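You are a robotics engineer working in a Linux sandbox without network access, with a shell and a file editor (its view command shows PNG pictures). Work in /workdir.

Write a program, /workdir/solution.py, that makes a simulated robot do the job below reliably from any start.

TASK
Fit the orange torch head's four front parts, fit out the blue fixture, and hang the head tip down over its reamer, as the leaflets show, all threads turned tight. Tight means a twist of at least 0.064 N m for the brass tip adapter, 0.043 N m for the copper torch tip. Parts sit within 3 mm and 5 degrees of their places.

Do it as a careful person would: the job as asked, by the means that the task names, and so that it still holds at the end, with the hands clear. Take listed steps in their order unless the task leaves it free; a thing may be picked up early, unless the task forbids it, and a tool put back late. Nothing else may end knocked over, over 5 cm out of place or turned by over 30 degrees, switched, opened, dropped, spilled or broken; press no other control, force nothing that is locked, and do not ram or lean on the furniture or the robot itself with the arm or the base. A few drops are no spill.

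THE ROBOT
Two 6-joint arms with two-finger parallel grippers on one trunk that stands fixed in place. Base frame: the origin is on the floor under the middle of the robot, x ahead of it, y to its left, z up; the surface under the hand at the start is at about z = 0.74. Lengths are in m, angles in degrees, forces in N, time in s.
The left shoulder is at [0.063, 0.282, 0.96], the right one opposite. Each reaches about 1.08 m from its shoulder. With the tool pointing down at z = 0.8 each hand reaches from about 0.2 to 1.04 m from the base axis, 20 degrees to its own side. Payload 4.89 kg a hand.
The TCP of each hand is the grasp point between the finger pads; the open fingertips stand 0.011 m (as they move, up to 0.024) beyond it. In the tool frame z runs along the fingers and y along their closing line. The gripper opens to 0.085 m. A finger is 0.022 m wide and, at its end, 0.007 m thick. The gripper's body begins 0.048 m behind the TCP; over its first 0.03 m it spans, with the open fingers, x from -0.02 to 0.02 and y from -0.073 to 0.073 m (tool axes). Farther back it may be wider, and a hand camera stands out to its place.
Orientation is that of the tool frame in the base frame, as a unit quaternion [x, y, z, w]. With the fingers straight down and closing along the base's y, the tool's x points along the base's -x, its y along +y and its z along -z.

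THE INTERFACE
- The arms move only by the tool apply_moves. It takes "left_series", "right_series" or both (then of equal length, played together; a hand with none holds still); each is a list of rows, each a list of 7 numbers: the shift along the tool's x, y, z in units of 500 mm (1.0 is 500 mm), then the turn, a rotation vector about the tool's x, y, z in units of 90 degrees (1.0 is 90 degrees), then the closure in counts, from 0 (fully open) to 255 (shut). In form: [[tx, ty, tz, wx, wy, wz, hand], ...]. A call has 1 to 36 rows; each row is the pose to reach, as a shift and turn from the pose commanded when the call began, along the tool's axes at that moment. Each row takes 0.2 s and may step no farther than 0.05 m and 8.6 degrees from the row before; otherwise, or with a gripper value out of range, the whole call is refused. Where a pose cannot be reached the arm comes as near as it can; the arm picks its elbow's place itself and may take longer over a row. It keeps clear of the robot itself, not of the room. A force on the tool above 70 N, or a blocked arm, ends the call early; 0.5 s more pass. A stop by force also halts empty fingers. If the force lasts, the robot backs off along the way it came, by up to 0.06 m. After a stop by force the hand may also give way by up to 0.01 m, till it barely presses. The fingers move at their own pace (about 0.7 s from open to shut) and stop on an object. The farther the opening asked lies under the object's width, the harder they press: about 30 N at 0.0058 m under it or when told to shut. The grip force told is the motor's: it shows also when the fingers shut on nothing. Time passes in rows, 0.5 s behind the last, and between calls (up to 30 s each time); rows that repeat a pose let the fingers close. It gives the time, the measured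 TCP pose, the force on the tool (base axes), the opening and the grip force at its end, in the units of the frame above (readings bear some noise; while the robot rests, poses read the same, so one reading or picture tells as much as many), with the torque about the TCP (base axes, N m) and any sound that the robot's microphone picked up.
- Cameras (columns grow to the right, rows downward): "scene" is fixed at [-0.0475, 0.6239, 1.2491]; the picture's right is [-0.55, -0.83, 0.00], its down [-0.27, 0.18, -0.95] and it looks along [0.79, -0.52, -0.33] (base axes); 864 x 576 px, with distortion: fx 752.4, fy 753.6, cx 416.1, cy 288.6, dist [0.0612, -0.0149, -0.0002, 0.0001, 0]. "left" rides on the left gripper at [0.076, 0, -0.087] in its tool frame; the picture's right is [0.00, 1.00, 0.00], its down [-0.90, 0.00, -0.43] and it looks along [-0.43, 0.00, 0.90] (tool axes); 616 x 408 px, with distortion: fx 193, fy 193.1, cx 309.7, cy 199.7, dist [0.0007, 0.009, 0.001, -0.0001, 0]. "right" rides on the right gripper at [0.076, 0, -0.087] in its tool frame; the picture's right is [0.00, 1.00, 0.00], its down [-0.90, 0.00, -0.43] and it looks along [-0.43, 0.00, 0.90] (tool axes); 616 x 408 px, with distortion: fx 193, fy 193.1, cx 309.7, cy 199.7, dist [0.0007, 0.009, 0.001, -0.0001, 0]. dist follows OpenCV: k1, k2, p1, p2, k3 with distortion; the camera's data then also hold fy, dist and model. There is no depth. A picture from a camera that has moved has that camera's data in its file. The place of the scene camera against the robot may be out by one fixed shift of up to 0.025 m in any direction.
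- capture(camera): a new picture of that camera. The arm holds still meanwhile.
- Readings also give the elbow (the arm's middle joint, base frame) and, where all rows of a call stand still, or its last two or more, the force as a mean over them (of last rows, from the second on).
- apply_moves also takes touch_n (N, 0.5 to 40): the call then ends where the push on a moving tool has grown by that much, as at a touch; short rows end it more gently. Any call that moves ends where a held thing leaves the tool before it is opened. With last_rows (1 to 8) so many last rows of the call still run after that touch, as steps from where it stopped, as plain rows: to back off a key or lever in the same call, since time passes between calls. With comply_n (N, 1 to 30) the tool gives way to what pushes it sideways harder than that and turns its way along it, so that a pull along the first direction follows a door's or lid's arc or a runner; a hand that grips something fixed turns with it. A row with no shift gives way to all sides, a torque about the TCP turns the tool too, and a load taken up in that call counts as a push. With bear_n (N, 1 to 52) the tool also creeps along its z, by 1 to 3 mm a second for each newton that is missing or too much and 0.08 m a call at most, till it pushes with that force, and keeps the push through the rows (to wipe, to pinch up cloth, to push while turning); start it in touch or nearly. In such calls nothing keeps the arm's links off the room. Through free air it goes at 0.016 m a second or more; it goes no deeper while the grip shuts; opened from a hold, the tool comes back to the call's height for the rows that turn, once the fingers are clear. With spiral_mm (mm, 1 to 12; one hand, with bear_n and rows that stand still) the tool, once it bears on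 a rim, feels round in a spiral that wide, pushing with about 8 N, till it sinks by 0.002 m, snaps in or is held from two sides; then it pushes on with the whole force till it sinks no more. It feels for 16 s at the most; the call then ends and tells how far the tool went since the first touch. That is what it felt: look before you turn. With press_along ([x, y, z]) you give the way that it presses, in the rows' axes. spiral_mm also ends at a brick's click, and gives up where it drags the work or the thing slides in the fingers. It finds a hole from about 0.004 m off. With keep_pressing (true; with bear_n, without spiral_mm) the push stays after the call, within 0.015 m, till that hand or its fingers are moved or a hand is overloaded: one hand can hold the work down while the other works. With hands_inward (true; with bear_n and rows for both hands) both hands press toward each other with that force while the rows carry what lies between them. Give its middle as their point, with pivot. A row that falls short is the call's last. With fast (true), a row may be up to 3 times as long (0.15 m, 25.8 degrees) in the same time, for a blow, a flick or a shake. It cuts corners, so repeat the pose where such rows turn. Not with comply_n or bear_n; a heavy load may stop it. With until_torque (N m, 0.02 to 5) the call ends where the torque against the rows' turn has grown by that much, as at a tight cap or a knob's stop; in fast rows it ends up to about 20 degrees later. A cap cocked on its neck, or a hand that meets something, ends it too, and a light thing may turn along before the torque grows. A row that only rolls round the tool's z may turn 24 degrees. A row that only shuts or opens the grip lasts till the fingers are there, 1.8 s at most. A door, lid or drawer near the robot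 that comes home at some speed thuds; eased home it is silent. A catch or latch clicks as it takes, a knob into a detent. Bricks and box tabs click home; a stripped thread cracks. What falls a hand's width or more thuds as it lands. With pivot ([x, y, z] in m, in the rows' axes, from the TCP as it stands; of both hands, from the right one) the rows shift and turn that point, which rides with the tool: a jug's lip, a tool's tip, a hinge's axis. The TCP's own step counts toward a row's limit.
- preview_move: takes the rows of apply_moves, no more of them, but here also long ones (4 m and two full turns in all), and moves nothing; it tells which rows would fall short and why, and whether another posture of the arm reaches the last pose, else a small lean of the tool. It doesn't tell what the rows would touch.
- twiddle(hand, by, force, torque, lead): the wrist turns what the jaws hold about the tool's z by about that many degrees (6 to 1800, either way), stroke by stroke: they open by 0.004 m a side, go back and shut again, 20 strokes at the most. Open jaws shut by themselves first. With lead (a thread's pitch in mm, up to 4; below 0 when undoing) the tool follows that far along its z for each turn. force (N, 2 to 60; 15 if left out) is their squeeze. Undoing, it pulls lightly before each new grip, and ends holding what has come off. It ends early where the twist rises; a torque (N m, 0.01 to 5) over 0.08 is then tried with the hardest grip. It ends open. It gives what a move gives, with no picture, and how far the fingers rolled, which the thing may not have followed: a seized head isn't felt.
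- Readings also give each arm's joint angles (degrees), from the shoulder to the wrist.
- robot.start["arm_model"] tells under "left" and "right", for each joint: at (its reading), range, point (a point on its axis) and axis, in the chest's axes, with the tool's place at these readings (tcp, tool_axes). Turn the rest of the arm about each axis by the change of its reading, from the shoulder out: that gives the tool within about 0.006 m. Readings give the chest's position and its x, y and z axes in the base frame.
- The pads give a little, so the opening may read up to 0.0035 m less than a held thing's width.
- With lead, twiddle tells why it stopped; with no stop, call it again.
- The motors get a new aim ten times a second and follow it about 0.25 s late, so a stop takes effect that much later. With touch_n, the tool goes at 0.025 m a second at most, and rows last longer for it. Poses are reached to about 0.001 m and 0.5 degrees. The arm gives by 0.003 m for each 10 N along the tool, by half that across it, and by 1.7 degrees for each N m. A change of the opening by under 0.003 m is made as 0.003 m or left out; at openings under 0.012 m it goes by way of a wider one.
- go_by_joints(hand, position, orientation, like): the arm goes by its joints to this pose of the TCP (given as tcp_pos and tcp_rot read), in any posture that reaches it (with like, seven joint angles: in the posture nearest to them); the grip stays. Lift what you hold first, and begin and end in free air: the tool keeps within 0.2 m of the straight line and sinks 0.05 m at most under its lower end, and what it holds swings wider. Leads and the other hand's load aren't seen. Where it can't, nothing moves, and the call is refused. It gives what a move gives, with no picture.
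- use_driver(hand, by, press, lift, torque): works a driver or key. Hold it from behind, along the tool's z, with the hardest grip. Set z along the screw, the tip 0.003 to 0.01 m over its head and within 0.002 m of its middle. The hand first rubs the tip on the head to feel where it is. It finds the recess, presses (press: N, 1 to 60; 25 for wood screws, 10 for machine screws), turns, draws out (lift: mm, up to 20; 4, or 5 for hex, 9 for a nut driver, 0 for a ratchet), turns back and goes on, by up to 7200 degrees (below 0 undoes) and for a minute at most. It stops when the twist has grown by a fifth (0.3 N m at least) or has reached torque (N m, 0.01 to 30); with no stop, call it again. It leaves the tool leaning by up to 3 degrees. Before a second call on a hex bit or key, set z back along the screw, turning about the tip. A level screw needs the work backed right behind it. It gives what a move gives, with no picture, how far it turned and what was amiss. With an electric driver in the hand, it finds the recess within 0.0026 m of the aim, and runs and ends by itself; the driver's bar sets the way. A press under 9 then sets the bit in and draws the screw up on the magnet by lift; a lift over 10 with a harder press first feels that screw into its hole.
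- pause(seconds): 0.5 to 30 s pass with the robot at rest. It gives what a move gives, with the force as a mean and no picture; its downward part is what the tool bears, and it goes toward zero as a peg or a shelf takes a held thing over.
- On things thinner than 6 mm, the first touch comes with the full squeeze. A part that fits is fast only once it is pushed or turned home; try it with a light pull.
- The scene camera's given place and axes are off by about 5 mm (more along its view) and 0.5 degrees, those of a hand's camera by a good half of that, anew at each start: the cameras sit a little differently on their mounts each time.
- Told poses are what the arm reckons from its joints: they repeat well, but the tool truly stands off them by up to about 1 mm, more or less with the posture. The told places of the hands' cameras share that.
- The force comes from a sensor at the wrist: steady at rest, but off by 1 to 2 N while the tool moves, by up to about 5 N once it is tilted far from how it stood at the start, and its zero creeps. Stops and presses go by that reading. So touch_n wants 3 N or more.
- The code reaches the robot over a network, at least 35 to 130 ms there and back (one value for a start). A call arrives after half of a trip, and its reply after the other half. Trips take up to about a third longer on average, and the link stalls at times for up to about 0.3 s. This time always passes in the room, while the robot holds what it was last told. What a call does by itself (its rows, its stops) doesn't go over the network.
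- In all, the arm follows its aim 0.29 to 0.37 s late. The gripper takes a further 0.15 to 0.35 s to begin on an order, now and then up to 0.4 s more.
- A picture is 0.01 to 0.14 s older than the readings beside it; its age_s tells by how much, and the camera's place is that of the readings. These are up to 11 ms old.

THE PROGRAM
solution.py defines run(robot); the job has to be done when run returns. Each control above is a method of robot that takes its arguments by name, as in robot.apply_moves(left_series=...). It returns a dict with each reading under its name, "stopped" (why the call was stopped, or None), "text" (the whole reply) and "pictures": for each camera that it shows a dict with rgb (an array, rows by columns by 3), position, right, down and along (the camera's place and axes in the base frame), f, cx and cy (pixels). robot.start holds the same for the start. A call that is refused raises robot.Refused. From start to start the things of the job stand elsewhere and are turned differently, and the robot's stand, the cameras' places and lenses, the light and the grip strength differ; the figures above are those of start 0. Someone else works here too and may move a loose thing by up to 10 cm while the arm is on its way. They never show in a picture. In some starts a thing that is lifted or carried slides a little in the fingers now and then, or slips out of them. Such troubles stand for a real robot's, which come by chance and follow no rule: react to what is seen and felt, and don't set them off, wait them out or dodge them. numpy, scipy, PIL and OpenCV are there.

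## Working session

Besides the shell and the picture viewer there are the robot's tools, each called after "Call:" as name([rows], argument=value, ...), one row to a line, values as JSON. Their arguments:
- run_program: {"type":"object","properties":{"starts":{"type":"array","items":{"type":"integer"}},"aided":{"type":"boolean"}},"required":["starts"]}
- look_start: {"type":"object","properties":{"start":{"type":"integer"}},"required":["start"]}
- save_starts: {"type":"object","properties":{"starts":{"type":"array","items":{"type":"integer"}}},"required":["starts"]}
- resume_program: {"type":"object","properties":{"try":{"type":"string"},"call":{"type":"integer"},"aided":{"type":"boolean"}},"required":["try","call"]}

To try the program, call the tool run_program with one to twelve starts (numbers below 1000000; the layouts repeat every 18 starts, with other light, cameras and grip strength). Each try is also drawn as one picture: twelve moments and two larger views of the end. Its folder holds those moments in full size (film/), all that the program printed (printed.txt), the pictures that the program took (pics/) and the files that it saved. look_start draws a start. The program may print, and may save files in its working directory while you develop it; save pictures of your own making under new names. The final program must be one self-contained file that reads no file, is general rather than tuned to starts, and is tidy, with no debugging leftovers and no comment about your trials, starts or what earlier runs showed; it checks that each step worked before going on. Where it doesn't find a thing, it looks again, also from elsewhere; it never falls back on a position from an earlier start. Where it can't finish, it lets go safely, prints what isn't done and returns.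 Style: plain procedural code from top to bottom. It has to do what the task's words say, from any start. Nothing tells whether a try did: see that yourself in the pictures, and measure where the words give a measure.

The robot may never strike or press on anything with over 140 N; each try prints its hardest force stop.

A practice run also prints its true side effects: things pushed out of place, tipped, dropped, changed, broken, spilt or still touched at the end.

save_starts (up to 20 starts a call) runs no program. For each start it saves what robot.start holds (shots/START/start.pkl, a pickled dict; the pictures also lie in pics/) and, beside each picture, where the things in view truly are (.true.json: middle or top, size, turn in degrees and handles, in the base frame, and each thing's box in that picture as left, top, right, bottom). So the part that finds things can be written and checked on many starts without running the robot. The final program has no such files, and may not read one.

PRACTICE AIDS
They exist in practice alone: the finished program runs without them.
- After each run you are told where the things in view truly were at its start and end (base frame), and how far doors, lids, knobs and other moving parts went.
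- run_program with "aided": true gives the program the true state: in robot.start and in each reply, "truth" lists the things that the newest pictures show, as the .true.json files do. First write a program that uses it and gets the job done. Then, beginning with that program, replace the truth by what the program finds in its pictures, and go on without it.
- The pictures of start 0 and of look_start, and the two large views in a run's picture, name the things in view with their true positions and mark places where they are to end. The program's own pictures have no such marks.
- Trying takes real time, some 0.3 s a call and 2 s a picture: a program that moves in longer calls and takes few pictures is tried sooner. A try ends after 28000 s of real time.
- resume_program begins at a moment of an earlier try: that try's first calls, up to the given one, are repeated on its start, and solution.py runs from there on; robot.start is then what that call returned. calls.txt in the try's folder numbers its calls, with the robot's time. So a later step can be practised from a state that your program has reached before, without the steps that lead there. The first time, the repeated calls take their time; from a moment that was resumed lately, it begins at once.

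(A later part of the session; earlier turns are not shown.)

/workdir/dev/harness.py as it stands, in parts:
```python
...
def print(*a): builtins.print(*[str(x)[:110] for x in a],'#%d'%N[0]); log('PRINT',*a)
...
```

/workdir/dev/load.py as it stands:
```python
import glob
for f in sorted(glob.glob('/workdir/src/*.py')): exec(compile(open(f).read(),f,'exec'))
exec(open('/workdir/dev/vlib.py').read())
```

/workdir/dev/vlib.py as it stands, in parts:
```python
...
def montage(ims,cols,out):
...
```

Call:
run_program(starts=[146,147,148,149,150,151])

```text
start 146: the program ran to its end; ended at 1636 s after 686 calls; force stops 0; side effects: none; picture: runs/041_start146/film.png
truly, at the start (base frame, m): reamer middle [0.785, 0.127, 0.753], turned -25.0 degrees; head rest middle [0.858, -0.44, 0.8], turned -8.0 degrees; small oil flask middle [0.899, -0.06, 0.786], turned -60.0 degrees; yellow spatter cup middle [0.868, -0.203, 0.757], turned -42.0 degrees; silver reserve nozzle middle [0.591, -0.387, 0.776], turned 68.0 degrees; silver reserve nozzle middle [0.686, -0.503, 0.776], turned -92.0 degrees; silver reserve nozzle middle [0.77, -0.446, 0.776], turned -48.0 degrees; orange torch head middle [0.725, 0.035, 0.853], turned -90.0 degrees; brass spray cup middle [0.59, -0.1, 0.753], turned -118.0 degrees; brass tip adapter middle [0.581, -0.189, 0.756], turned -63.0 degrees; white gas diffuser middle [0.848, -0.001, 0.751], turned 6.0 degrees; copper torch tip middle [0.81, 0.151, 0.745], turned 11.0 degrees; copper torch nozzle middle [0.624, -0.008, 0.776], turned 140.0 degrees
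truly, at the end (base frame, m): reamer middle [0.75, -0.085, 0.832], turned 116.0 degrees; head rest middle [0.75, -0.085, 0.87], turned 23.0 degrees; small oil flask middle [0.772, -0.249, 0.802], turned -61.0 degrees; yellow spatter cup middle [0.682, -0.251, 0.773], turned 90.0 degrees; silver reserve nozzle middle [0.665, -0.112, 0.792], turned 112.0 degrees; silver reserve nozzle middle [0.665, -0.055, 0.792], turned -152.0 degrees; silver reserve nozzle middle [0.665, -0.169, 0.792], turned 0.0 degrees; orange torch head middle [0.75, -0.086, 1.005], turned -14.0 degrees; brass spray cup middle [0.75, -0.162, 0.823], turned -73.0 degrees; copper torch nozzle middle [0.75, -0.086, 0.894], turned 99.0 degrees
tip: the fingers met something
tip: the fingers met something
tip: the fingers met something
tip: the fingers met something
reserve: stopped in row 8 (right hand): the held thing left the tool; the commanded pose is now the measured one
All done.

start 147: the program ran to its end; ended at 964 s after 370 calls; force stops 0; side effects: none; picture: runs/041_start147/film.png
truly, at the start (base frame, m): reamer middle [0.771, 0.205, 0.759], turned 35.0 degrees; head rest middle [0.839, -0.211, 0.8], turned 33.0 degrees; small oil flask middle [0.607, -0.33, 0.786], turned 158.0 degrees; yellow spatter cup middle [0.921, 0.0, 0.757], turned 121.0 degrees; silver reserve nozzle middle [0.541, -0.08, 0.776], turned -103.0 degrees; silver reserve nozzle middle [0.622, -0.466, 0.776], turned 150.0 degrees; silver reserve nozzle middle [0.703, -0.382, 0.776], turned 71.0 degrees; orange torch head middle [0.725, 0.135, 0.853], turned -90.0 degrees; brass spray cup middle [0.607, -0.097, 0.753], turned -26.0 degrees; brass tip adapter middle [0.762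, 0.402, 0.756], turned -123.0 degrees; white gas diffuser middle [0.653, 0.269, 0.751], turned 61.0 degrees; copper torch tip middle [0.78, 0.325, 0.766], turned -90.0 degrees; copper torch nozzle middle [0.59, 0.344, 0.776], turned 45.0 degrees
truly, at the end (base frame, m): reamer middle [0.75, 0.015, 0.832], turned 110.0 degrees; head rest middle [0.751, 0.015, 0.87], turned 64.0 degrees; small oil flask middle [0.772, -0.15, 0.802], turned 172.0 degrees; yellow spatter cup middle [0.682, -0.152, 0.773], turned -91.0 degrees; silver reserve nozzle middle [0.665, -0.012, 0.792], turned -58.0 degrees; silver reserve nozzle middle [0.665, -0.069, 0.792], turned -165.0 degrees; silver reserve nozzle middle [0.665, 0.045, 0.792], turned 103.0 degrees; orange torch head middle [0.75, 0.015, 1.005], turned -13.0 degrees; brass spray cup middle [0.75, -0.062, 0.823], turned 19.0 degrees; copper torch nozzle middle [0.751, 0.015, 0.894], turned 90.0 degrees
spatter cup: stopped in row 9 (left hand): the held thing left the tool; the commanded pose is now the measured one
All done.

start 148: the program ran to its end; ended at 1106 s after 424 calls; force stops 0; side effects: none; picture: runs/041_start148/film.png
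truly, at the start (base frame, m): reamer middle [0.736, 0.17, 0.759], turned 121.0 degrees; head rest middle [0.692, -0.02, 0.8], turned -121.0 degrees; small oil flask middle [0.443, -0.07, 0.786], turned 172.0 degrees; yellow spatter cup middle [0.469, -0.304, 0.757], turned 91.0 degrees; silver reserve nozzle middle [0.615, -0.382, 0.776], turned 2.0 degrees; silver reserve nozzle middle [0.565, -0.348, 0.776], turned 2.0 degrees; silver reserve nozzle middle [0.698, -0.29, 0.776], turned -133.0 degrees; orange torch head middle [0.478, 0.287, 0.766], turned 39.0 degrees; brass spray cup middle [0.474, -0.224, 0.753], turned -166.0 degrees; brass tip adapter middle [0.443, 0.328, 0.746], turned 105.0 degrees; white gas diffuser middle [0.424, 0.025, 0.751], turned -92.0 degrees; copper torch tip middle [0.63, 0.325, 0.766], turned -90.0 degrees; copper torch nozzle middle [0.724, 0.229, 0.776], turned 54.0 degrees; fixture leaflet middle [0.864, -0.34, 0.873], turned -94.0 degrees; torch head leaflet middle [0.876, 0.341, 0.873], turned -92.0 degrees
truly, at the end (base frame, m): reamer middle [0.6, 0.015, 0.832], turned 91.0 degrees; head rest middle [0.599, 0.014, 0.87], turned -151.0 degrees; small oil flask middle [0.622, -0.151, 0.802], turned 141.0 degrees; yellow spatter cup middle [0.531, -0.152, 0.773], turned 90.0 degrees; silver reserve nozzle middle [0.515, 0.045, 0.792], turned 32.0 degrees; silver reserve nozzle middle [0.515, -0.069, 0.792], turned 47.0 degrees; silver reserve nozzle middle [0.514, -0.012, 0.792], turned -89.0 degrees; orange torch head middle [0.599, 0.014, 1.005], turned -134.0 degrees; brass spray cup middle [0.6, -0.062, 0.823], turned -137.0 degrees; copper torch nozzle middle [0.599, 0.014, 0.894], turned -10.0 degrees
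head: stopped in row 6 (left hand): the held thing left the tool; the commanded pose is now the measured one
spatter cup: stopped in row 6 (right hand): the held thing left the tool; the commanded pose is now the measured one
All done.

start 149: the program ran to its end; ended at 1170 s after 412 calls; force stops 0; side effects: none; picture: runs/041_start149/film.png
truly, at the start (base frame, m): reamer middle [0.73, 0.225, 0.763], turned -90.0 degrees; head rest middle [0.548, -0.102, 0.8], turned 35.0 degrees; small oil flask middle [0.687, -0.555, 0.786], turned 0.0 degrees; yellow spatter cup middle [0.614, -0.377, 0.757], turned 56.0 degrees; silver reserve nozzle middle [0.546, -0.272, 0.776], turned -107.0 degrees; silver reserve nozzle middle [0.534, 0.028, 0.776], turned -137.0 degrees; silver reserve nozzle middle [0.745, -0.371, 0.776], turned -21.0 degrees; orange torch head middle [0.641, 0.298, 0.766], turned 159.0 degrees; brass spray cup middle [0.486, -0.266, 0.753], turned 26.0 degrees; brass tip adapter middle [0.627, 0.38, 0.756], turned -159.0 degrees; white gas diffuser middle [0.58, 0.278, 0.751], turned 174.0 degrees; copper torch tip middle [0.738, 0.309, 0.754], turned 72.0 degrees; copper torch nozzle middle [0.57, 0.095, 0.776], turned -72.0 degrees; fixture leaflet middle [0.976, -0.262, 0.873], turned -86.0 degrees
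truly, at the end (base frame, m): reamer middle [0.7, -0.035, 0.832], turned -120.0 degrees; head rest middle [0.7, -0.035, 0.87], turned 6.0 degrees; small oil flask middle [0.721, -0.2, 0.802], turned 0.0 degrees; yellow spatter cup middle [0.632, -0.201, 0.773], turned -90.0 degrees; silver reserve nozzle middle [0.615, -0.062, 0.792], turned -61.0 degrees; silver reserve nozzle middle [0.615, -0.005, 0.792], turned -166.0 degrees; silver reserve nozzle middle [0.615, -0.119, 0.792], turned -74.0 degrees; orange torch head middle [0.699, -0.036, 1.005], turned 153.0 degrees; brass spray cup middle [0.7, -0.112, 0.823], turned 100.0 degrees; copper torch nozzle middle [0.699, -0.036, 0.894], turned -166.0 degrees
reserve: stopped in row 6 (right hand): the held thing left the tool; the commanded pose is now the measured one
All done.

start 150: the program ran to its end; ended at 1050 s after 424 calls; force stops 0; side effects: none; picture: runs/041_start150/film.png
truly, at the start (base frame, m): reamer middle [0.68, 0.375, 0.763], turned -90.0 degrees; head rest middle [0.77, -0.041, 0.8], turned 96.0 degrees; small oil flask middle [0.536, -0.171, 0.786], turned -40.0 degrees; yellow spatter cup middle [0.612, -0.348, 0.757], turned -170.0 degrees; silver reserve nozzle middle [0.465, 0.263, 0.776], turned 100.0 degrees; silver reserve nozzle middle [0.534, -0.239, 0.776], turned 170.0 degrees; silver reserve nozzle middle [0.501, -0.059, 0.776], turned -176.0 degrees; orange torch head middle [0.598, 0.427, 0.766], turned -178.0 degrees; brass spray cup middle [0.499, 0.142, 0.753], turned -26.0 degrees; brass tip adapter middle [0.561, 0.412, 0.756], turned 164.0 degrees; white gas diffuser middle [0.769, 0.544, 0.751], turned 122.0 degrees; copper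 torch tip middle [0.666, 0.464, 0.754], turned -25.0 degrees; copper torch nozzle middle [0.763, 0.234, 0.776], turned -38.0 degrees; torch head leaflet middle [0.917, 0.44, 0.873], turned -94.0 degrees
truly, at the end (base frame, m): reamer middle [0.65, 0.115, 0.832], turned -105.0 degrees; head rest middle [0.65, 0.115, 0.87], turned 111.0 degrees; small oil flask middle [0.672, -0.05, 0.802], turned -70.0 degrees; yellow spatter cup middle [0.582, -0.052, 0.773], turned 90.0 degrees; silver reserve nozzle middle [0.565, 0.145, 0.792], turned 86.0 degrees; silver reserve nozzle middle [0.565, 0.032, 0.792], turned -146.0 degrees; silver reserve nozzle middle [0.565, 0.088, 0.792], turned -130.0 degrees; orange torch head middle [0.65, 0.115, 1.005], turned 63.0 degrees; brass spray cup middle [0.65, 0.038, 0.823], turned 21.0 degrees; copper torch nozzle middle [0.65, 0.115, 0.894], turned 113.0 degrees
head: the hand cannot get to its seat
head: it has moved too far in the fingers
All done.

start 151: the program ran to its end; ended at 947 s after 323 calls; force stops 0; side effects: none; picture: runs/041_start151/film.png
truly, at the start (base frame, m): reamer middle [0.697, 0.23, 0.752], turned 21.0 degrees; head rest middle [0.545, -0.33, 0.8], turned 79.0 degrees; small oil flask middle [0.455, -0.358, 0.786], turned -136.0 degrees; yellow spatter cup middle [0.647, -0.262, 0.757], turned 151.0 degrees; silver reserve nozzle middle [0.789, -0.04, 0.776], turned 81.0 degrees; silver reserve nozzle middle [0.731, -0.295, 0.776], turned 114.0 degrees; silver reserve nozzle middle [0.637, -0.445, 0.776], turned 121.0 degrees; orange torch head middle [0.625, 0.135, 0.853], turned -90.0 degrees; brass spray cup middle [0.432, -0.082, 0.753], turned -24.0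 degrees; brass tip adapter middle [0.812, 0.207, 0.756], turned 97.0 degrees; white gas diffuser middle [0.502, 0.054, 0.751], turned -140.0 degrees; copper torch tip middle [0.68, 0.325, 0.766], turned -90.0 degrees; copper torch nozzle middle [0.513, 0.249, 0.776], turned -80.0 degrees; fixture leaflet middle [0.927, -0.322, 0.873], turned -98.0 degrees
truly, at the end (base frame, m): reamer middle [0.65, 0.015, 0.832], turned -176.0 degrees; head rest middle [0.65, 0.015, 0.87], turned 109.0 degrees; small oil flask middle [0.671, -0.15, 0.802], turned -121.0 degrees; yellow spatter cup middle [0.582, -0.152, 0.773], turned -90.0 degrees; silver reserve nozzle middle [0.565, -0.012, 0.792], turned 112.0 degrees; silver reserve nozzle middle [0.565, 0.045, 0.792], turned 143.0 degrees; silver reserve nozzle middle [0.565, -0.069, 0.792], turned 166.0 degrees; orange torch head middle [0.649, 0.014, 1.005], turned -118.0 degrees; brass spray cup middle [0.65, -0.062, 0.823], turned 22.0 degrees; copper torch nozzle middle [0.649, 0.014, 0.894], turned -130.0 degrees
All done.
```

```bash
cd /workdir && md5sum solution.py && cat > /tmp/t11.py <<'EOF'
exec(open('/workdir/dev/load.py').read())
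run='/workdir/runs/041_start146'
fs=sorted(glob.glob(run+'/pics/*.png'),key=lambda f:int(os.path.basename(f).split('_')[0]))
L=[l.split() for l in open(run+'/calls.txt')]
calls=[int(l[0]) for l in L if l[-1]=='capture']; fs=fs[len(fs)-len(calls):]
tw=[int(l[0]) for l in L if l[-1]=='twiddle']; print([(l[0],l[1]) for l in L if l[-1]=='twiddle'])
ims=[]
for c,f in zip(calls,fs):
    if tw[2]+25<c<tw[-1]+6:
        j=json.load(open(f[:-3]+'json')); im=Image.open(f).convert('RGB').crop((235,125,385,275)).resize((165,165),Image.BICUBIC).point(lambda v:min(255,v*1.3))
        ImageDraw.Draw(im).text((2,2),'%d %s'%(c,np.round(np.array(j['position'])*1000).astype(int)),fill=(255,255,0)); ims.append(im)
print(len(ims)); montage(ims,9,'/tmp/m.png')
EOF
python3 /tmp/t11.py
```

```text
33ccf815b455b9b2e46282aca507c4e0  solution.py
[('76', '218.2'), ('84', '289.9'), ('85', '301.4'), ('248', '691.4'), ('257', '764.4'), ('258', '776.0')]
49
(1485, 990)
```

View /tmp/m.png

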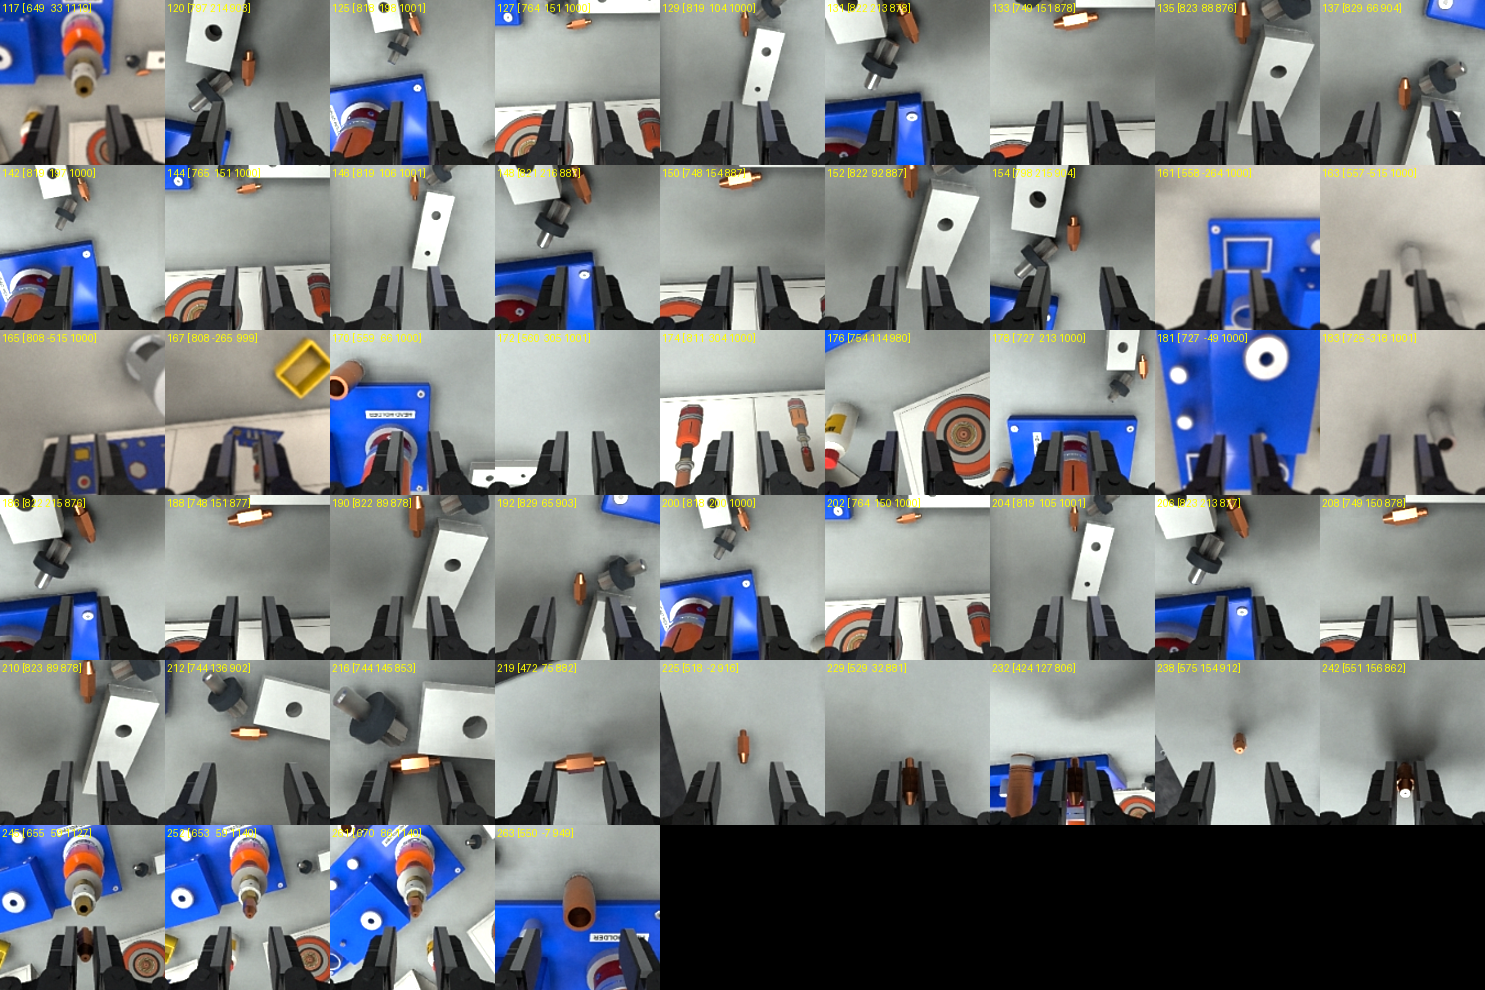

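Call:
run_program(starts=[152,153,154,155,156,157])

```text
start 152: the program ran to its end; ended at 854 s after 352 calls; force stops 0; side effects: none; picture: runs/042_start152/film.png
truly, at the start (base frame, m): reamer middle [0.48, 0.325, 0.763], turned -90.0 degrees; head rest middle [0.449, -0.222, 0.8], turned -116.0 degrees; small oil flask middle [0.221, -0.083, 0.786], turned 167.0 degrees; yellow spatter cup middle [0.363, -0.316, 0.757], turned -88.0 degrees; silver reserve nozzle middle [0.331, -0.2, 0.776], turned 47.0 degrees; silver reserve nozzle middle [0.533, -0.433, 0.776], turned -116.0 degrees; silver reserve nozzle middle [0.522, -0.275, 0.776], turned -115.0 degrees; orange torch head middle [0.444, 0.266, 0.837], turned 84.0 degrees; brass spray cup middle [0.582, -0.237, 0.753], turned -88.0 degrees; brass tip adapter middle [0.518, 0.122, 0.756], turned 63.0 degrees; copper torch tip middle [0.48, 0.375, 0.766], turned -90.0 degrees; copper torch nozzle middle [0.54, 0.267, 0.776], turned 119.0 degrees; torch head leaflet middle [0.718, 0.346, 0.873], turned -98.0 degrees; fixture leaflet middle [0.736, -0.228, 0.873], turned -92.0 degrees
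truly, at the end (base frame, m): reamer middle [0.45, 0.065, 0.832], turned -119.0 degrees; head rest middle [0.45, 0.065, 0.87], turned -70.0 degrees; small oil flask middle [0.472, -0.1, 0.802], turned 167.0 degrees; yellow spatter cup middle [0.382, -0.101, 0.773], turned -90.0 degrees; silver reserve nozzle middle [0.364, -0.019, 0.792], turned 92.0 degrees; silver reserve nozzle middle [0.365, 0.038, 0.792], turned -70.0 degrees; silver reserve nozzle middle [0.365, 0.095, 0.792], turned -85.0 degrees; orange torch head middle [0.449, 0.066, 1.005], turned 48.0 degrees; brass spray cup middle [0.45, -0.012, 0.823], turned -43.0 degrees; copper torch nozzle middle [0.449, 0.066, 0.894], turned 16.0 degrees
All done.

start 153: the program ran to its end; ended at 1046 s after 403 calls; force stops 0; side effects: none; picture: runs/042_start153/film.png
truly, at the start (base frame, m): reamer middle [0.79, 0.221, 0.759], turned 129.0 degrees; head rest middle [0.888, -0.003, 0.8], turned -54.0 degrees; small oil flask middle [0.751, -0.278, 0.786], turned -110.0 degrees; yellow spatter cup middle [0.843, -0.271, 0.757], turned 0.0 degrees; silver reserve nozzle middle [0.629, 0.072, 0.776], turned 137.0 degrees; silver reserve nozzle middle [0.63, -0.159, 0.776], turned -119.0 degrees; silver reserve nozzle middle [0.613, -0.001, 0.776], turned 168.0 degrees; orange torch head middle [0.775, 0.135, 0.853], turned -90.0 degrees; brass spray cup middle [0.816, -0.326, 0.753], turned -98.0 degrees; brass tip adapter middle [0.567, 0.179, 0.756], turned 93.0 degrees; white gas diffuser middle [0.638, 0.196, 0.751], turned 5.0 degrees; copper torch tip middle [0.83, 0.325, 0.766], turned -90.0 degrees; copper torch nozzle middle [0.764, 0.457, 0.776], turned 82.0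 degrees
truly, at the end (base frame, m): reamer middle [0.8, 0.015, 0.832], turned 84.0 degrees; head rest middle [0.801, 0.015, 0.87], turned -64.0 degrees; small oil flask middle [0.822, -0.151, 0.802], turned -96.0 degrees; yellow spatter cup middle [0.731, -0.152, 0.773], turned 90.0 degrees; silver reserve nozzle middle [0.715, -0.069, 0.792], turned 91.0 degrees; silver reserve nozzle middle [0.714, 0.045, 0.792], turned -74.0 degrees; silver reserve nozzle middle [0.715, -0.013, 0.792], turned -148.0 degrees; orange torch head middle [0.801, 0.014, 1.005], turned -3.0 degrees; brass spray cup middle [0.8, -0.062, 0.823], turned 22.0 degrees; copper torch nozzle middle [0.801, 0.014, 0.894], turned -125.0 degrees
All done.

start 154: the program ran to its end; ended at 1036 s after 379 calls; force stops 0; side effects: none; picture: runs/042_start154/film.png
truly, at the start (base frame, m): reamer middle [0.735, 0.336, 0.759], turned -141.0 degrees; head rest middle [0.528, -0.229, 0.8], turned 93.0 degrees; small oil flask middle [0.848, 0.09, 0.786], turned 2.0 degrees; yellow spatter cup middle [0.589, -0.406, 0.757], turned 109.0 degrees; silver reserve nozzle middle [0.544, -0.059, 0.776], turned 99.0 degrees; silver reserve nozzle middle [0.79, -0.125, 0.776], turned 107.0 degrees; silver reserve nozzle middle [0.521, -0.429, 0.776], turned -6.0 degrees; orange torch head middle [0.675, 0.235, 0.853], turned -90.0 degrees; brass spray cup middle [0.656, -0.159, 0.753], turned 90.0 degrees; brass tip adapter middle [0.58, 0.334, 0.756], turned -83.0 degrees; white gas diffuser middle [0.561, 0.52, 0.751], turned -137.0 degrees; copper torch tip middle [0.73, 0.425, 0.766], turned -90.0 degrees; copper torch nozzle middle [0.805, 0.297, 0.776], turned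 -146.0 degrees; fixture leaflet middle [0.975, -0.16, 0.873], turned -89.0 degrees; torch head leaflet middle [0.978, 0.452, 0.873], turned -98.0 degrees
truly, at the end (base frame, m): reamer middle [0.7, 0.115, 0.832], turned -163.0 degrees; head rest middle [0.7, 0.114, 0.87], turned 124.0 degrees; small oil flask middle [0.722, -0.05, 0.802], turned -22.0 degrees; yellow spatter cup middle [0.632, -0.052, 0.773], turned 90.0 degrees; silver reserve nozzle middle [0.615, 0.145, 0.792], turned 85.0 degrees; silver reserve nozzle middle [0.615, 0.03, 0.792], turned 138.0 degrees; silver reserve nozzle middle [0.614, 0.088, 0.792], turned 17.0 degrees; orange torch head middle [0.7, 0.114, 1.005], turned 10.0 degrees; brass spray cup middle [0.7, 0.038, 0.823], turned 165.0 degrees; copper torch nozzle middle [0.7, 0.114, 0.894], turned -41.0 degrees
reamer: stopped in row 6 (left hand): the held thing left the tool; the commanded pose is now the measured one
reserve: stopped in row 15 (right hand): the held thing left the tool; the commanded pose is now the measured one
All done.

start 155: the program ran to its end; ended at 1007 s after 375 calls; force stops 0; side effects: none; picture: runs/042_start155/film.png
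truly, at the start (base frame, m): reamer middle [0.78, 0.325, 0.763], turned -90.0 degrees; head rest middle [0.836, -0.027, 0.8], turned 98.0 degrees; small oil flask middle [0.793, -0.289, 0.786], turned 144.0 degrees; yellow spatter cup middle [0.648, -0.405, 0.757], turned -131.0 degrees; silver reserve nozzle middle [0.847, -0.166, 0.776], turned 165.0 degrees; silver reserve nozzle middle [0.638, -0.192, 0.776], turned -124.0 degrees; silver reserve nozzle middle [0.585, -0.217, 0.776], turned -20.0 degrees; orange torch head middle [0.714, 0.39, 0.766], turned 136.0 degrees; brass spray cup middle [0.714, -0.23, 0.753], turned -113.0 degrees; brass tip adapter middle [0.589, 0.408, 0.756], turned 147.0 degrees; white gas diffuser middle [0.899, 0.041, 0.751], turned -7.0 degrees; copper torch tip middle [0.78, 0.375, 0.766], turned -90.0 degrees; copper torch nozzle middle [0.66, 0.453, 0.753], turned 37.0 degrees
truly, at the end (base frame, m): reamer middle [0.75, 0.065, 0.832], turned -105.0 degrees; head rest middle [0.75, 0.064, 0.87], turned 113.0 degrees; small oil flask middle [0.771, -0.1, 0.802], turned 159.0 degrees; yellow spatter cup middle [0.682, -0.102, 0.773], turned 90.0 degrees; silver reserve nozzle middle [0.665, 0.038, 0.792], turned -166.0 degrees; silver reserve nozzle middle [0.664, -0.019, 0.792], turned -139.0 degrees; silver reserve nozzle middle [0.665, 0.095, 0.792], turned -20.0 degrees; orange torch head middle [0.75, 0.064, 1.005], turned -133.0 degrees; brass spray cup middle [0.75, -0.012, 0.823], turned -67.0 degrees; copper torch nozzle middle [0.75, 0.064, 0.894], turned 15.0 degrees
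All done.

start 156: the program ran to its end; ended at 1034 s after 372 calls; force stops 0; side effects: none; picture: runs/042_start156/film.png
truly, at the start (base frame, m): reamer middle [0.821, 0.227, 0.752], turned 24.0 degrees; head rest middle [0.568, -0.106, 0.8], turned -55.0 degrees; small oil flask middle [0.828, -0.344, 0.786], turned 178.0 degrees; yellow spatter cup middle [0.617, -0.428, 0.757], turned 172.0 degrees; silver reserve nozzle middle [0.756, -0.293, 0.776], turned 147.0 degrees; silver reserve nozzle middle [0.666, -0.018, 0.776], turned 146.0 degrees; silver reserve nozzle middle [0.577, -0.234, 0.776], turned 54.0 degrees; orange torch head middle [0.775, 0.135, 0.853], turned -90.0 degrees; brass spray cup middle [0.698, -0.426, 0.753], turned -70.0 degrees; brass tip adapter middle [0.96, 0.05, 0.756], turned 154.0 degrees; white gas diffuser middle [0.891, 0.216, 0.751], turned 105.0 degrees; copper torch tip middle [0.809, 0.36, 0.754], turned 18.0 degrees; copper torch nozzle middle [0.608, 0.188, 0.776], turned 166.0 degrees
truly, at the end (base frame, m): reamer middle [0.8, 0.015, 0.832], turned -138.0 degrees; head rest middle [0.8, 0.015, 0.87], turned -71.0 degrees; small oil flask middle [0.822, -0.15, 0.802], turned -168.0 degrees; yellow spatter cup middle [0.732, -0.151, 0.773], turned 90.0 degrees; silver reserve nozzle middle [0.715, -0.069, 0.792], turned -168.0 degrees; silver reserve nozzle middle [0.715, -0.012, 0.792], turned -169.0 degrees; silver reserve nozzle middle [0.715, 0.045, 0.792], turned 84.0 degrees; orange torch head middle [0.8, 0.015, 1.005], turned 2.0 degrees; brass spray cup middle [0.8, -0.062, 0.823], turned -25.0 degrees; copper torch nozzle middle [0.8, 0.015, 0.894], turned 74.0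 degrees
diffuser: it is no longer where it was
All done.

start 157: the program ran to its end; ended at 985 s after 374 calls; force stops 0; side effects: none; picture: runs/042_start157/film.png
truly, at the start (base frame, m): reamer middle [0.731, 0.375, 0.763], turned -92.0 degrees; head rest middle [0.642, -0.176, 0.8], turned -29.0 degrees; small oil flask middle [0.778, -0.31, 0.786], turned -88.0 degrees; yellow spatter cup middle [0.749, -0.148, 0.757], turned -138.0 degrees; silver reserve nozzle middle [0.473, -0.187, 0.776], turned 12.0 degrees; silver reserve nozzle middle [0.487, -0.056, 0.776], turned -50.0 degrees; silver reserve nozzle middle [0.817, -0.248, 0.776], turned 129.0 degrees; orange torch head middle [0.533, 0.443, 0.766], turned 170.0 degrees; brass spray cup middle [0.621, -0.378, 0.753], turned -64.0 degrees; brass tip adapter middle [0.616, 0.296, 0.756], turned 85.0 degrees; white gas diffuser middle [0.499, 0.153, 0.751], turned -137.0 degrees; copper torch tip middle [0.73, 0.425, 0.766], turned -90.0 degrees; copper torch nozzle middle [0.493, 0.443, 0.776], turned 65.0 degrees; torch head leaflet middle [0.949, 0.48, 0.873], turned -90.0 degrees
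truly, at the end (base frame, m): reamer middle [0.7, 0.115, 0.832], turned -107.0 degrees; head rest middle [0.699, 0.115, 0.87], turned 1.0 degrees; small oil flask middle [0.722, -0.051, 0.802], turned -73.0 degrees; yellow spatter cup middle [0.632, -0.051, 0.773], turned -90.0 degrees; silver reserve nozzle middle [0.615, 0.088, 0.792], turned -168.0 degrees; silver reserve nozzle middle [0.615, 0.145, 0.792], turned -65.0 degrees; silver reserve nozzle middle [0.615, 0.031, 0.792], turned 174.0 degrees; orange torch head middle [0.699, 0.114, 1.005], turned 137.0 degrees; brass spray cup middle [0.7, 0.038, 0.823], turned -20.0 degrees; copper torch nozzle middle [0.699, 0.114, 0.894], turned 160.0 degrees
spatter cup: it is no longer where it was
All done.
```

```bash
cd /workdir; md5sum solution.py /tmp/final_v2.py; wc -l solution.py; ls; ls -d */ | head -50; sed -n 1,60p solution.py
```

```text
33ccf815b455b9b2e46282aca507c4e0  solution.py
33ccf815b455b9b2e46282aca507c4e0  /tmp/final_v2.py
2121 solution.py
dev
mk.sh
pics
runs
shots
solution.py
src
start0
v
dev/
pics/
runs/
shots/
src/
start0/
v/
import functools
import itertools
import math

import cv2
import numpy as np
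from scipy import ndimage
from scipy.spatial.transform import Rotation

HANDS = ("left", "right")
MM = 0.001
EX, EY, UP = np.eye(3)
FINGERS_DOWN = np.diag([-1.0, 1.0, -1.0])
WIDEST = 0.085
WRIST_FOLD = 149
GIVE = 0.0005  # how far the arm yields to a push along the fingers, in m per N
TABLE = 0.74

latest = {}
arms = {}
world = {}


class Trouble(Exception):
    """A step did not work out."""


class Stuck(Trouble):
    """An arm did not get where it was sent."""


class Lost(Trouble):
    """A thing cannot be found, however long it is looked for."""


# ---------------------------------------------------------------- poses

def unit(v):
    return v / np.maximum(np.linalg.norm(v, axis=-1, keepdims=True), 1e-12)


def turn(axis, degrees):
    return Rotation.from_rotvec(np.asarray(axis, float) * np.radians(degrees)).as_matrix()


def pose(place=(0, 0, 0), axes=np.eye(3)):
    matrix = np.eye(4)
    matrix[:3, :3] = axes
    matrix[:3, 3] = place
    return matrix


def inverse(frame):
    return pose(-frame[:3, :3].T @ frame[:3, 3], frame[:3, :3].T)


def into_base(frame, points):
    return np.asarray(points, float) @ frame[:3, :3].T + frame[:3, 3]
```

```bash
cd /workdir; ls runs | tail -20; ls runs/* -d | tail -3; d=$(ls -d runs/* | tail -1); ls $d
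```

```text
038_start64
039_start68
040_start140
040_start141
040_start142
040_start143
040_start144
040_start145
041_start146
041_start147
041_start148
041_start149
041_start150
041_start151
042_start152
042_start153
042_start154
042_start155
042_start156
042_start157
runs/042_start155
runs/042_start156
runs/042_start157
calls.txt
film
film.png
pics
printed.txt
solution.py
Run 017 (12 aided at once): 6 could not run, 2 killed (sandbox has 4 GB / 2 cores; program ran here) -> cut memory, run <=6-8 at once. dev/layouts.py N.. = offline planner test on all layouts; vlib load_cap(run,call), calls_before(run,word).
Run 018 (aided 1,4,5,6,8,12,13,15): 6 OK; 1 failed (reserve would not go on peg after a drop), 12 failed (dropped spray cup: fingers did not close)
```

```bash
cd /workdir; for d in runs/041_* runs/042_*; do echo "== $d  $(md5sum < $d/solution.py | cut -c1-8) pics $(ls $d/pics/*.png 2>/dev/null | wc -l)"; cat $d/printed.txt; grep -n -i "twiddle" $d/calls.txt | cut -c1-200; done; head -20 runs/042_start157/calls.txt | cut -c1-200; ls runs/042_start157/pics | head -20
```

```text
== runs/041_start146  33ccf815 pics 166
tip: the fingers met something
tip: the fingers met something
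tip: the fingers met something
tip: the fingers met something
reserve: stopped in row 8 (right hand): the held thing left the tool; the commanded pose is now the measured one
All done.
76:76 218.2 s twiddle
84:84 289.9 s twiddle
85:85 301.4 s twiddle
248:248 691.4 s twiddle
257:257 764.4 s twiddle
258:258 776.0 s twiddle
== runs/041_start147  33ccf815 pics 90
spatter cup: stopped in row 9 (left hand): the held thing left the tool; the commanded pose is now the measured one
All done.
56:56 138.1 s twiddle
64:64 208.2 s twiddle
65:65 220.1 s twiddle
106:106 312.6 s twiddle
117:117 386.9 s twiddle
118:118 398.6 s twiddle
== runs/041_start148  33ccf815 pics 123
head: stopped in row 6 (left hand): the held thing left the tool; the commanded pose is now the measured one
spatter cup: stopped in row 6 (right hand): the held thing left the tool; the commanded pose is now the measured one
All done.
152:152 378.5 s twiddle
163:163 452.6 s twiddle
164:164 464.8 s twiddle
205:205 559.6 s twiddle
213:213 631.3 s twiddle
214:214 643.0 s twiddle
== runs/041_start149  33ccf815 pics 104
reserve: stopped in row 6 (right hand): the held thing left the tool; the commanded pose is now the measured one
All done.
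84:84 213.5 s twiddle
95:95 290.4 s twiddle
96:96 302.8 s twiddle
164:164 446.2 s twiddle
172:172 520.2 s twiddle
173:173 561.9 s twiddle
174:174 636.4 s twiddle
175:175 648.6 s twiddle
== runs/041_start150  33ccf815 pics 103
head: the hand cannot get to its seat
head: it has moved too far in the fingers
All done.
114:114 293.8 s twiddle
125:125 369.0 s twiddle
126:126 381.1 s twiddle
169:169 477.7 s twiddle
178:178 550.0 s twiddle
179:179 562.2 s twiddle
== runs/041_start151  33ccf815 pics 85
All done.
59:59 174.7 s twiddle
70:70 251.3 s twiddle
71:71 263.7 s twiddle
109:109 358.3 s twiddle
117:117 432.0 s twiddle
118:118 461.2 s twiddle
119:119 473.9 s twiddle
== runs/042_start152  33ccf815 pics 84
All done.
73:73 168.8 s twiddle
84:84 241.8 s twiddle
85:85 253.7 s twiddle
134:134 353.0 s twiddle
145:145 426.9 s twiddle
146:146 438.6 s twiddle
== runs/042_start153  33ccf815 pics 90
All done.
65:65 188.1 s twiddle
73:73 261.1 s twiddle
74:74 276.1 s twiddle
114:114 372.2 s twiddle
123:123 446.6 s twiddle
124:124 458.9 s twiddle
== runs/042_start154  33ccf815 pics 98
reamer: stopped in row 6 (left hand): the held thing left the tool; the commanded pose is now the measured one
reserve: stopped in row 15 (right hand): the held thing left the tool; the commanded pose is now the measured one
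All done.
56:56 143.7 s twiddle
65:65 218.5 s twiddle
66:66 230.8 s twiddle
113:113 334.3 s twiddle
121:121 408.0 s twiddle
122:122 421.1 s twiddle
== runs/042_start155  33ccf815 pics 96
All done.
84:84 216.8 s twiddle
92:92 289.9 s twiddle
93:93 302.1 s twiddle
148:148 430.2 s twiddle
158:158 505.1 s twiddle
159:159 517.4 s twiddle
== runs/042_start156  33ccf815 pics 98
diffuser: it is no longer where it was
All done.
87:87 249.7 s twiddle
95:95 323.2 s twiddle
96:96 335.5 s twiddle
149:149 466.4 s twiddle
157:157 539.4 s twiddle
158:158 551.6 s twiddle
== runs/042_start157  33ccf815 pics 101
spatter cup: it is no longer where it was
All done.
98:98 251.1 s twiddle
106:106 321.3 s twiddle
107:107 332.9 s twiddle
151:151 426.9 s twiddle
159:159 497.1 s twiddle
160:160 508.7 s twiddle
1 1.3 s apply_moves
2 2.2 s apply_moves
3 7.8 s apply_moves
4 10.2 s apply_moves
5 10.3 s capture
6 12.8 s apply_moves
7 12.8 s capture
8 16.6 s apply_moves
9 21.9 s apply_moves
10 21.9 s capture
11 24.2 s apply_moves
12 24.3 s capture
13 31.1 s apply_moves
14 31.2 s capture
15 34.1 s apply_moves
16 34.2 s capture
17 36.7 s apply_moves
18 36.8 s capture
19 39.7 s apply_moves
20 39.8 s capture
000_left.json
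000_left.png
000_right.json
000_right.png
000_scene.json
000_scene.png
006_left.json
006_left.png
009_left.json
009_left.png
013_right.json
013_right.png
015_right.json
015_right.png
018_right.json
018_right.png
020_right.json
020_right.png
023_right.json
023_right.png
```

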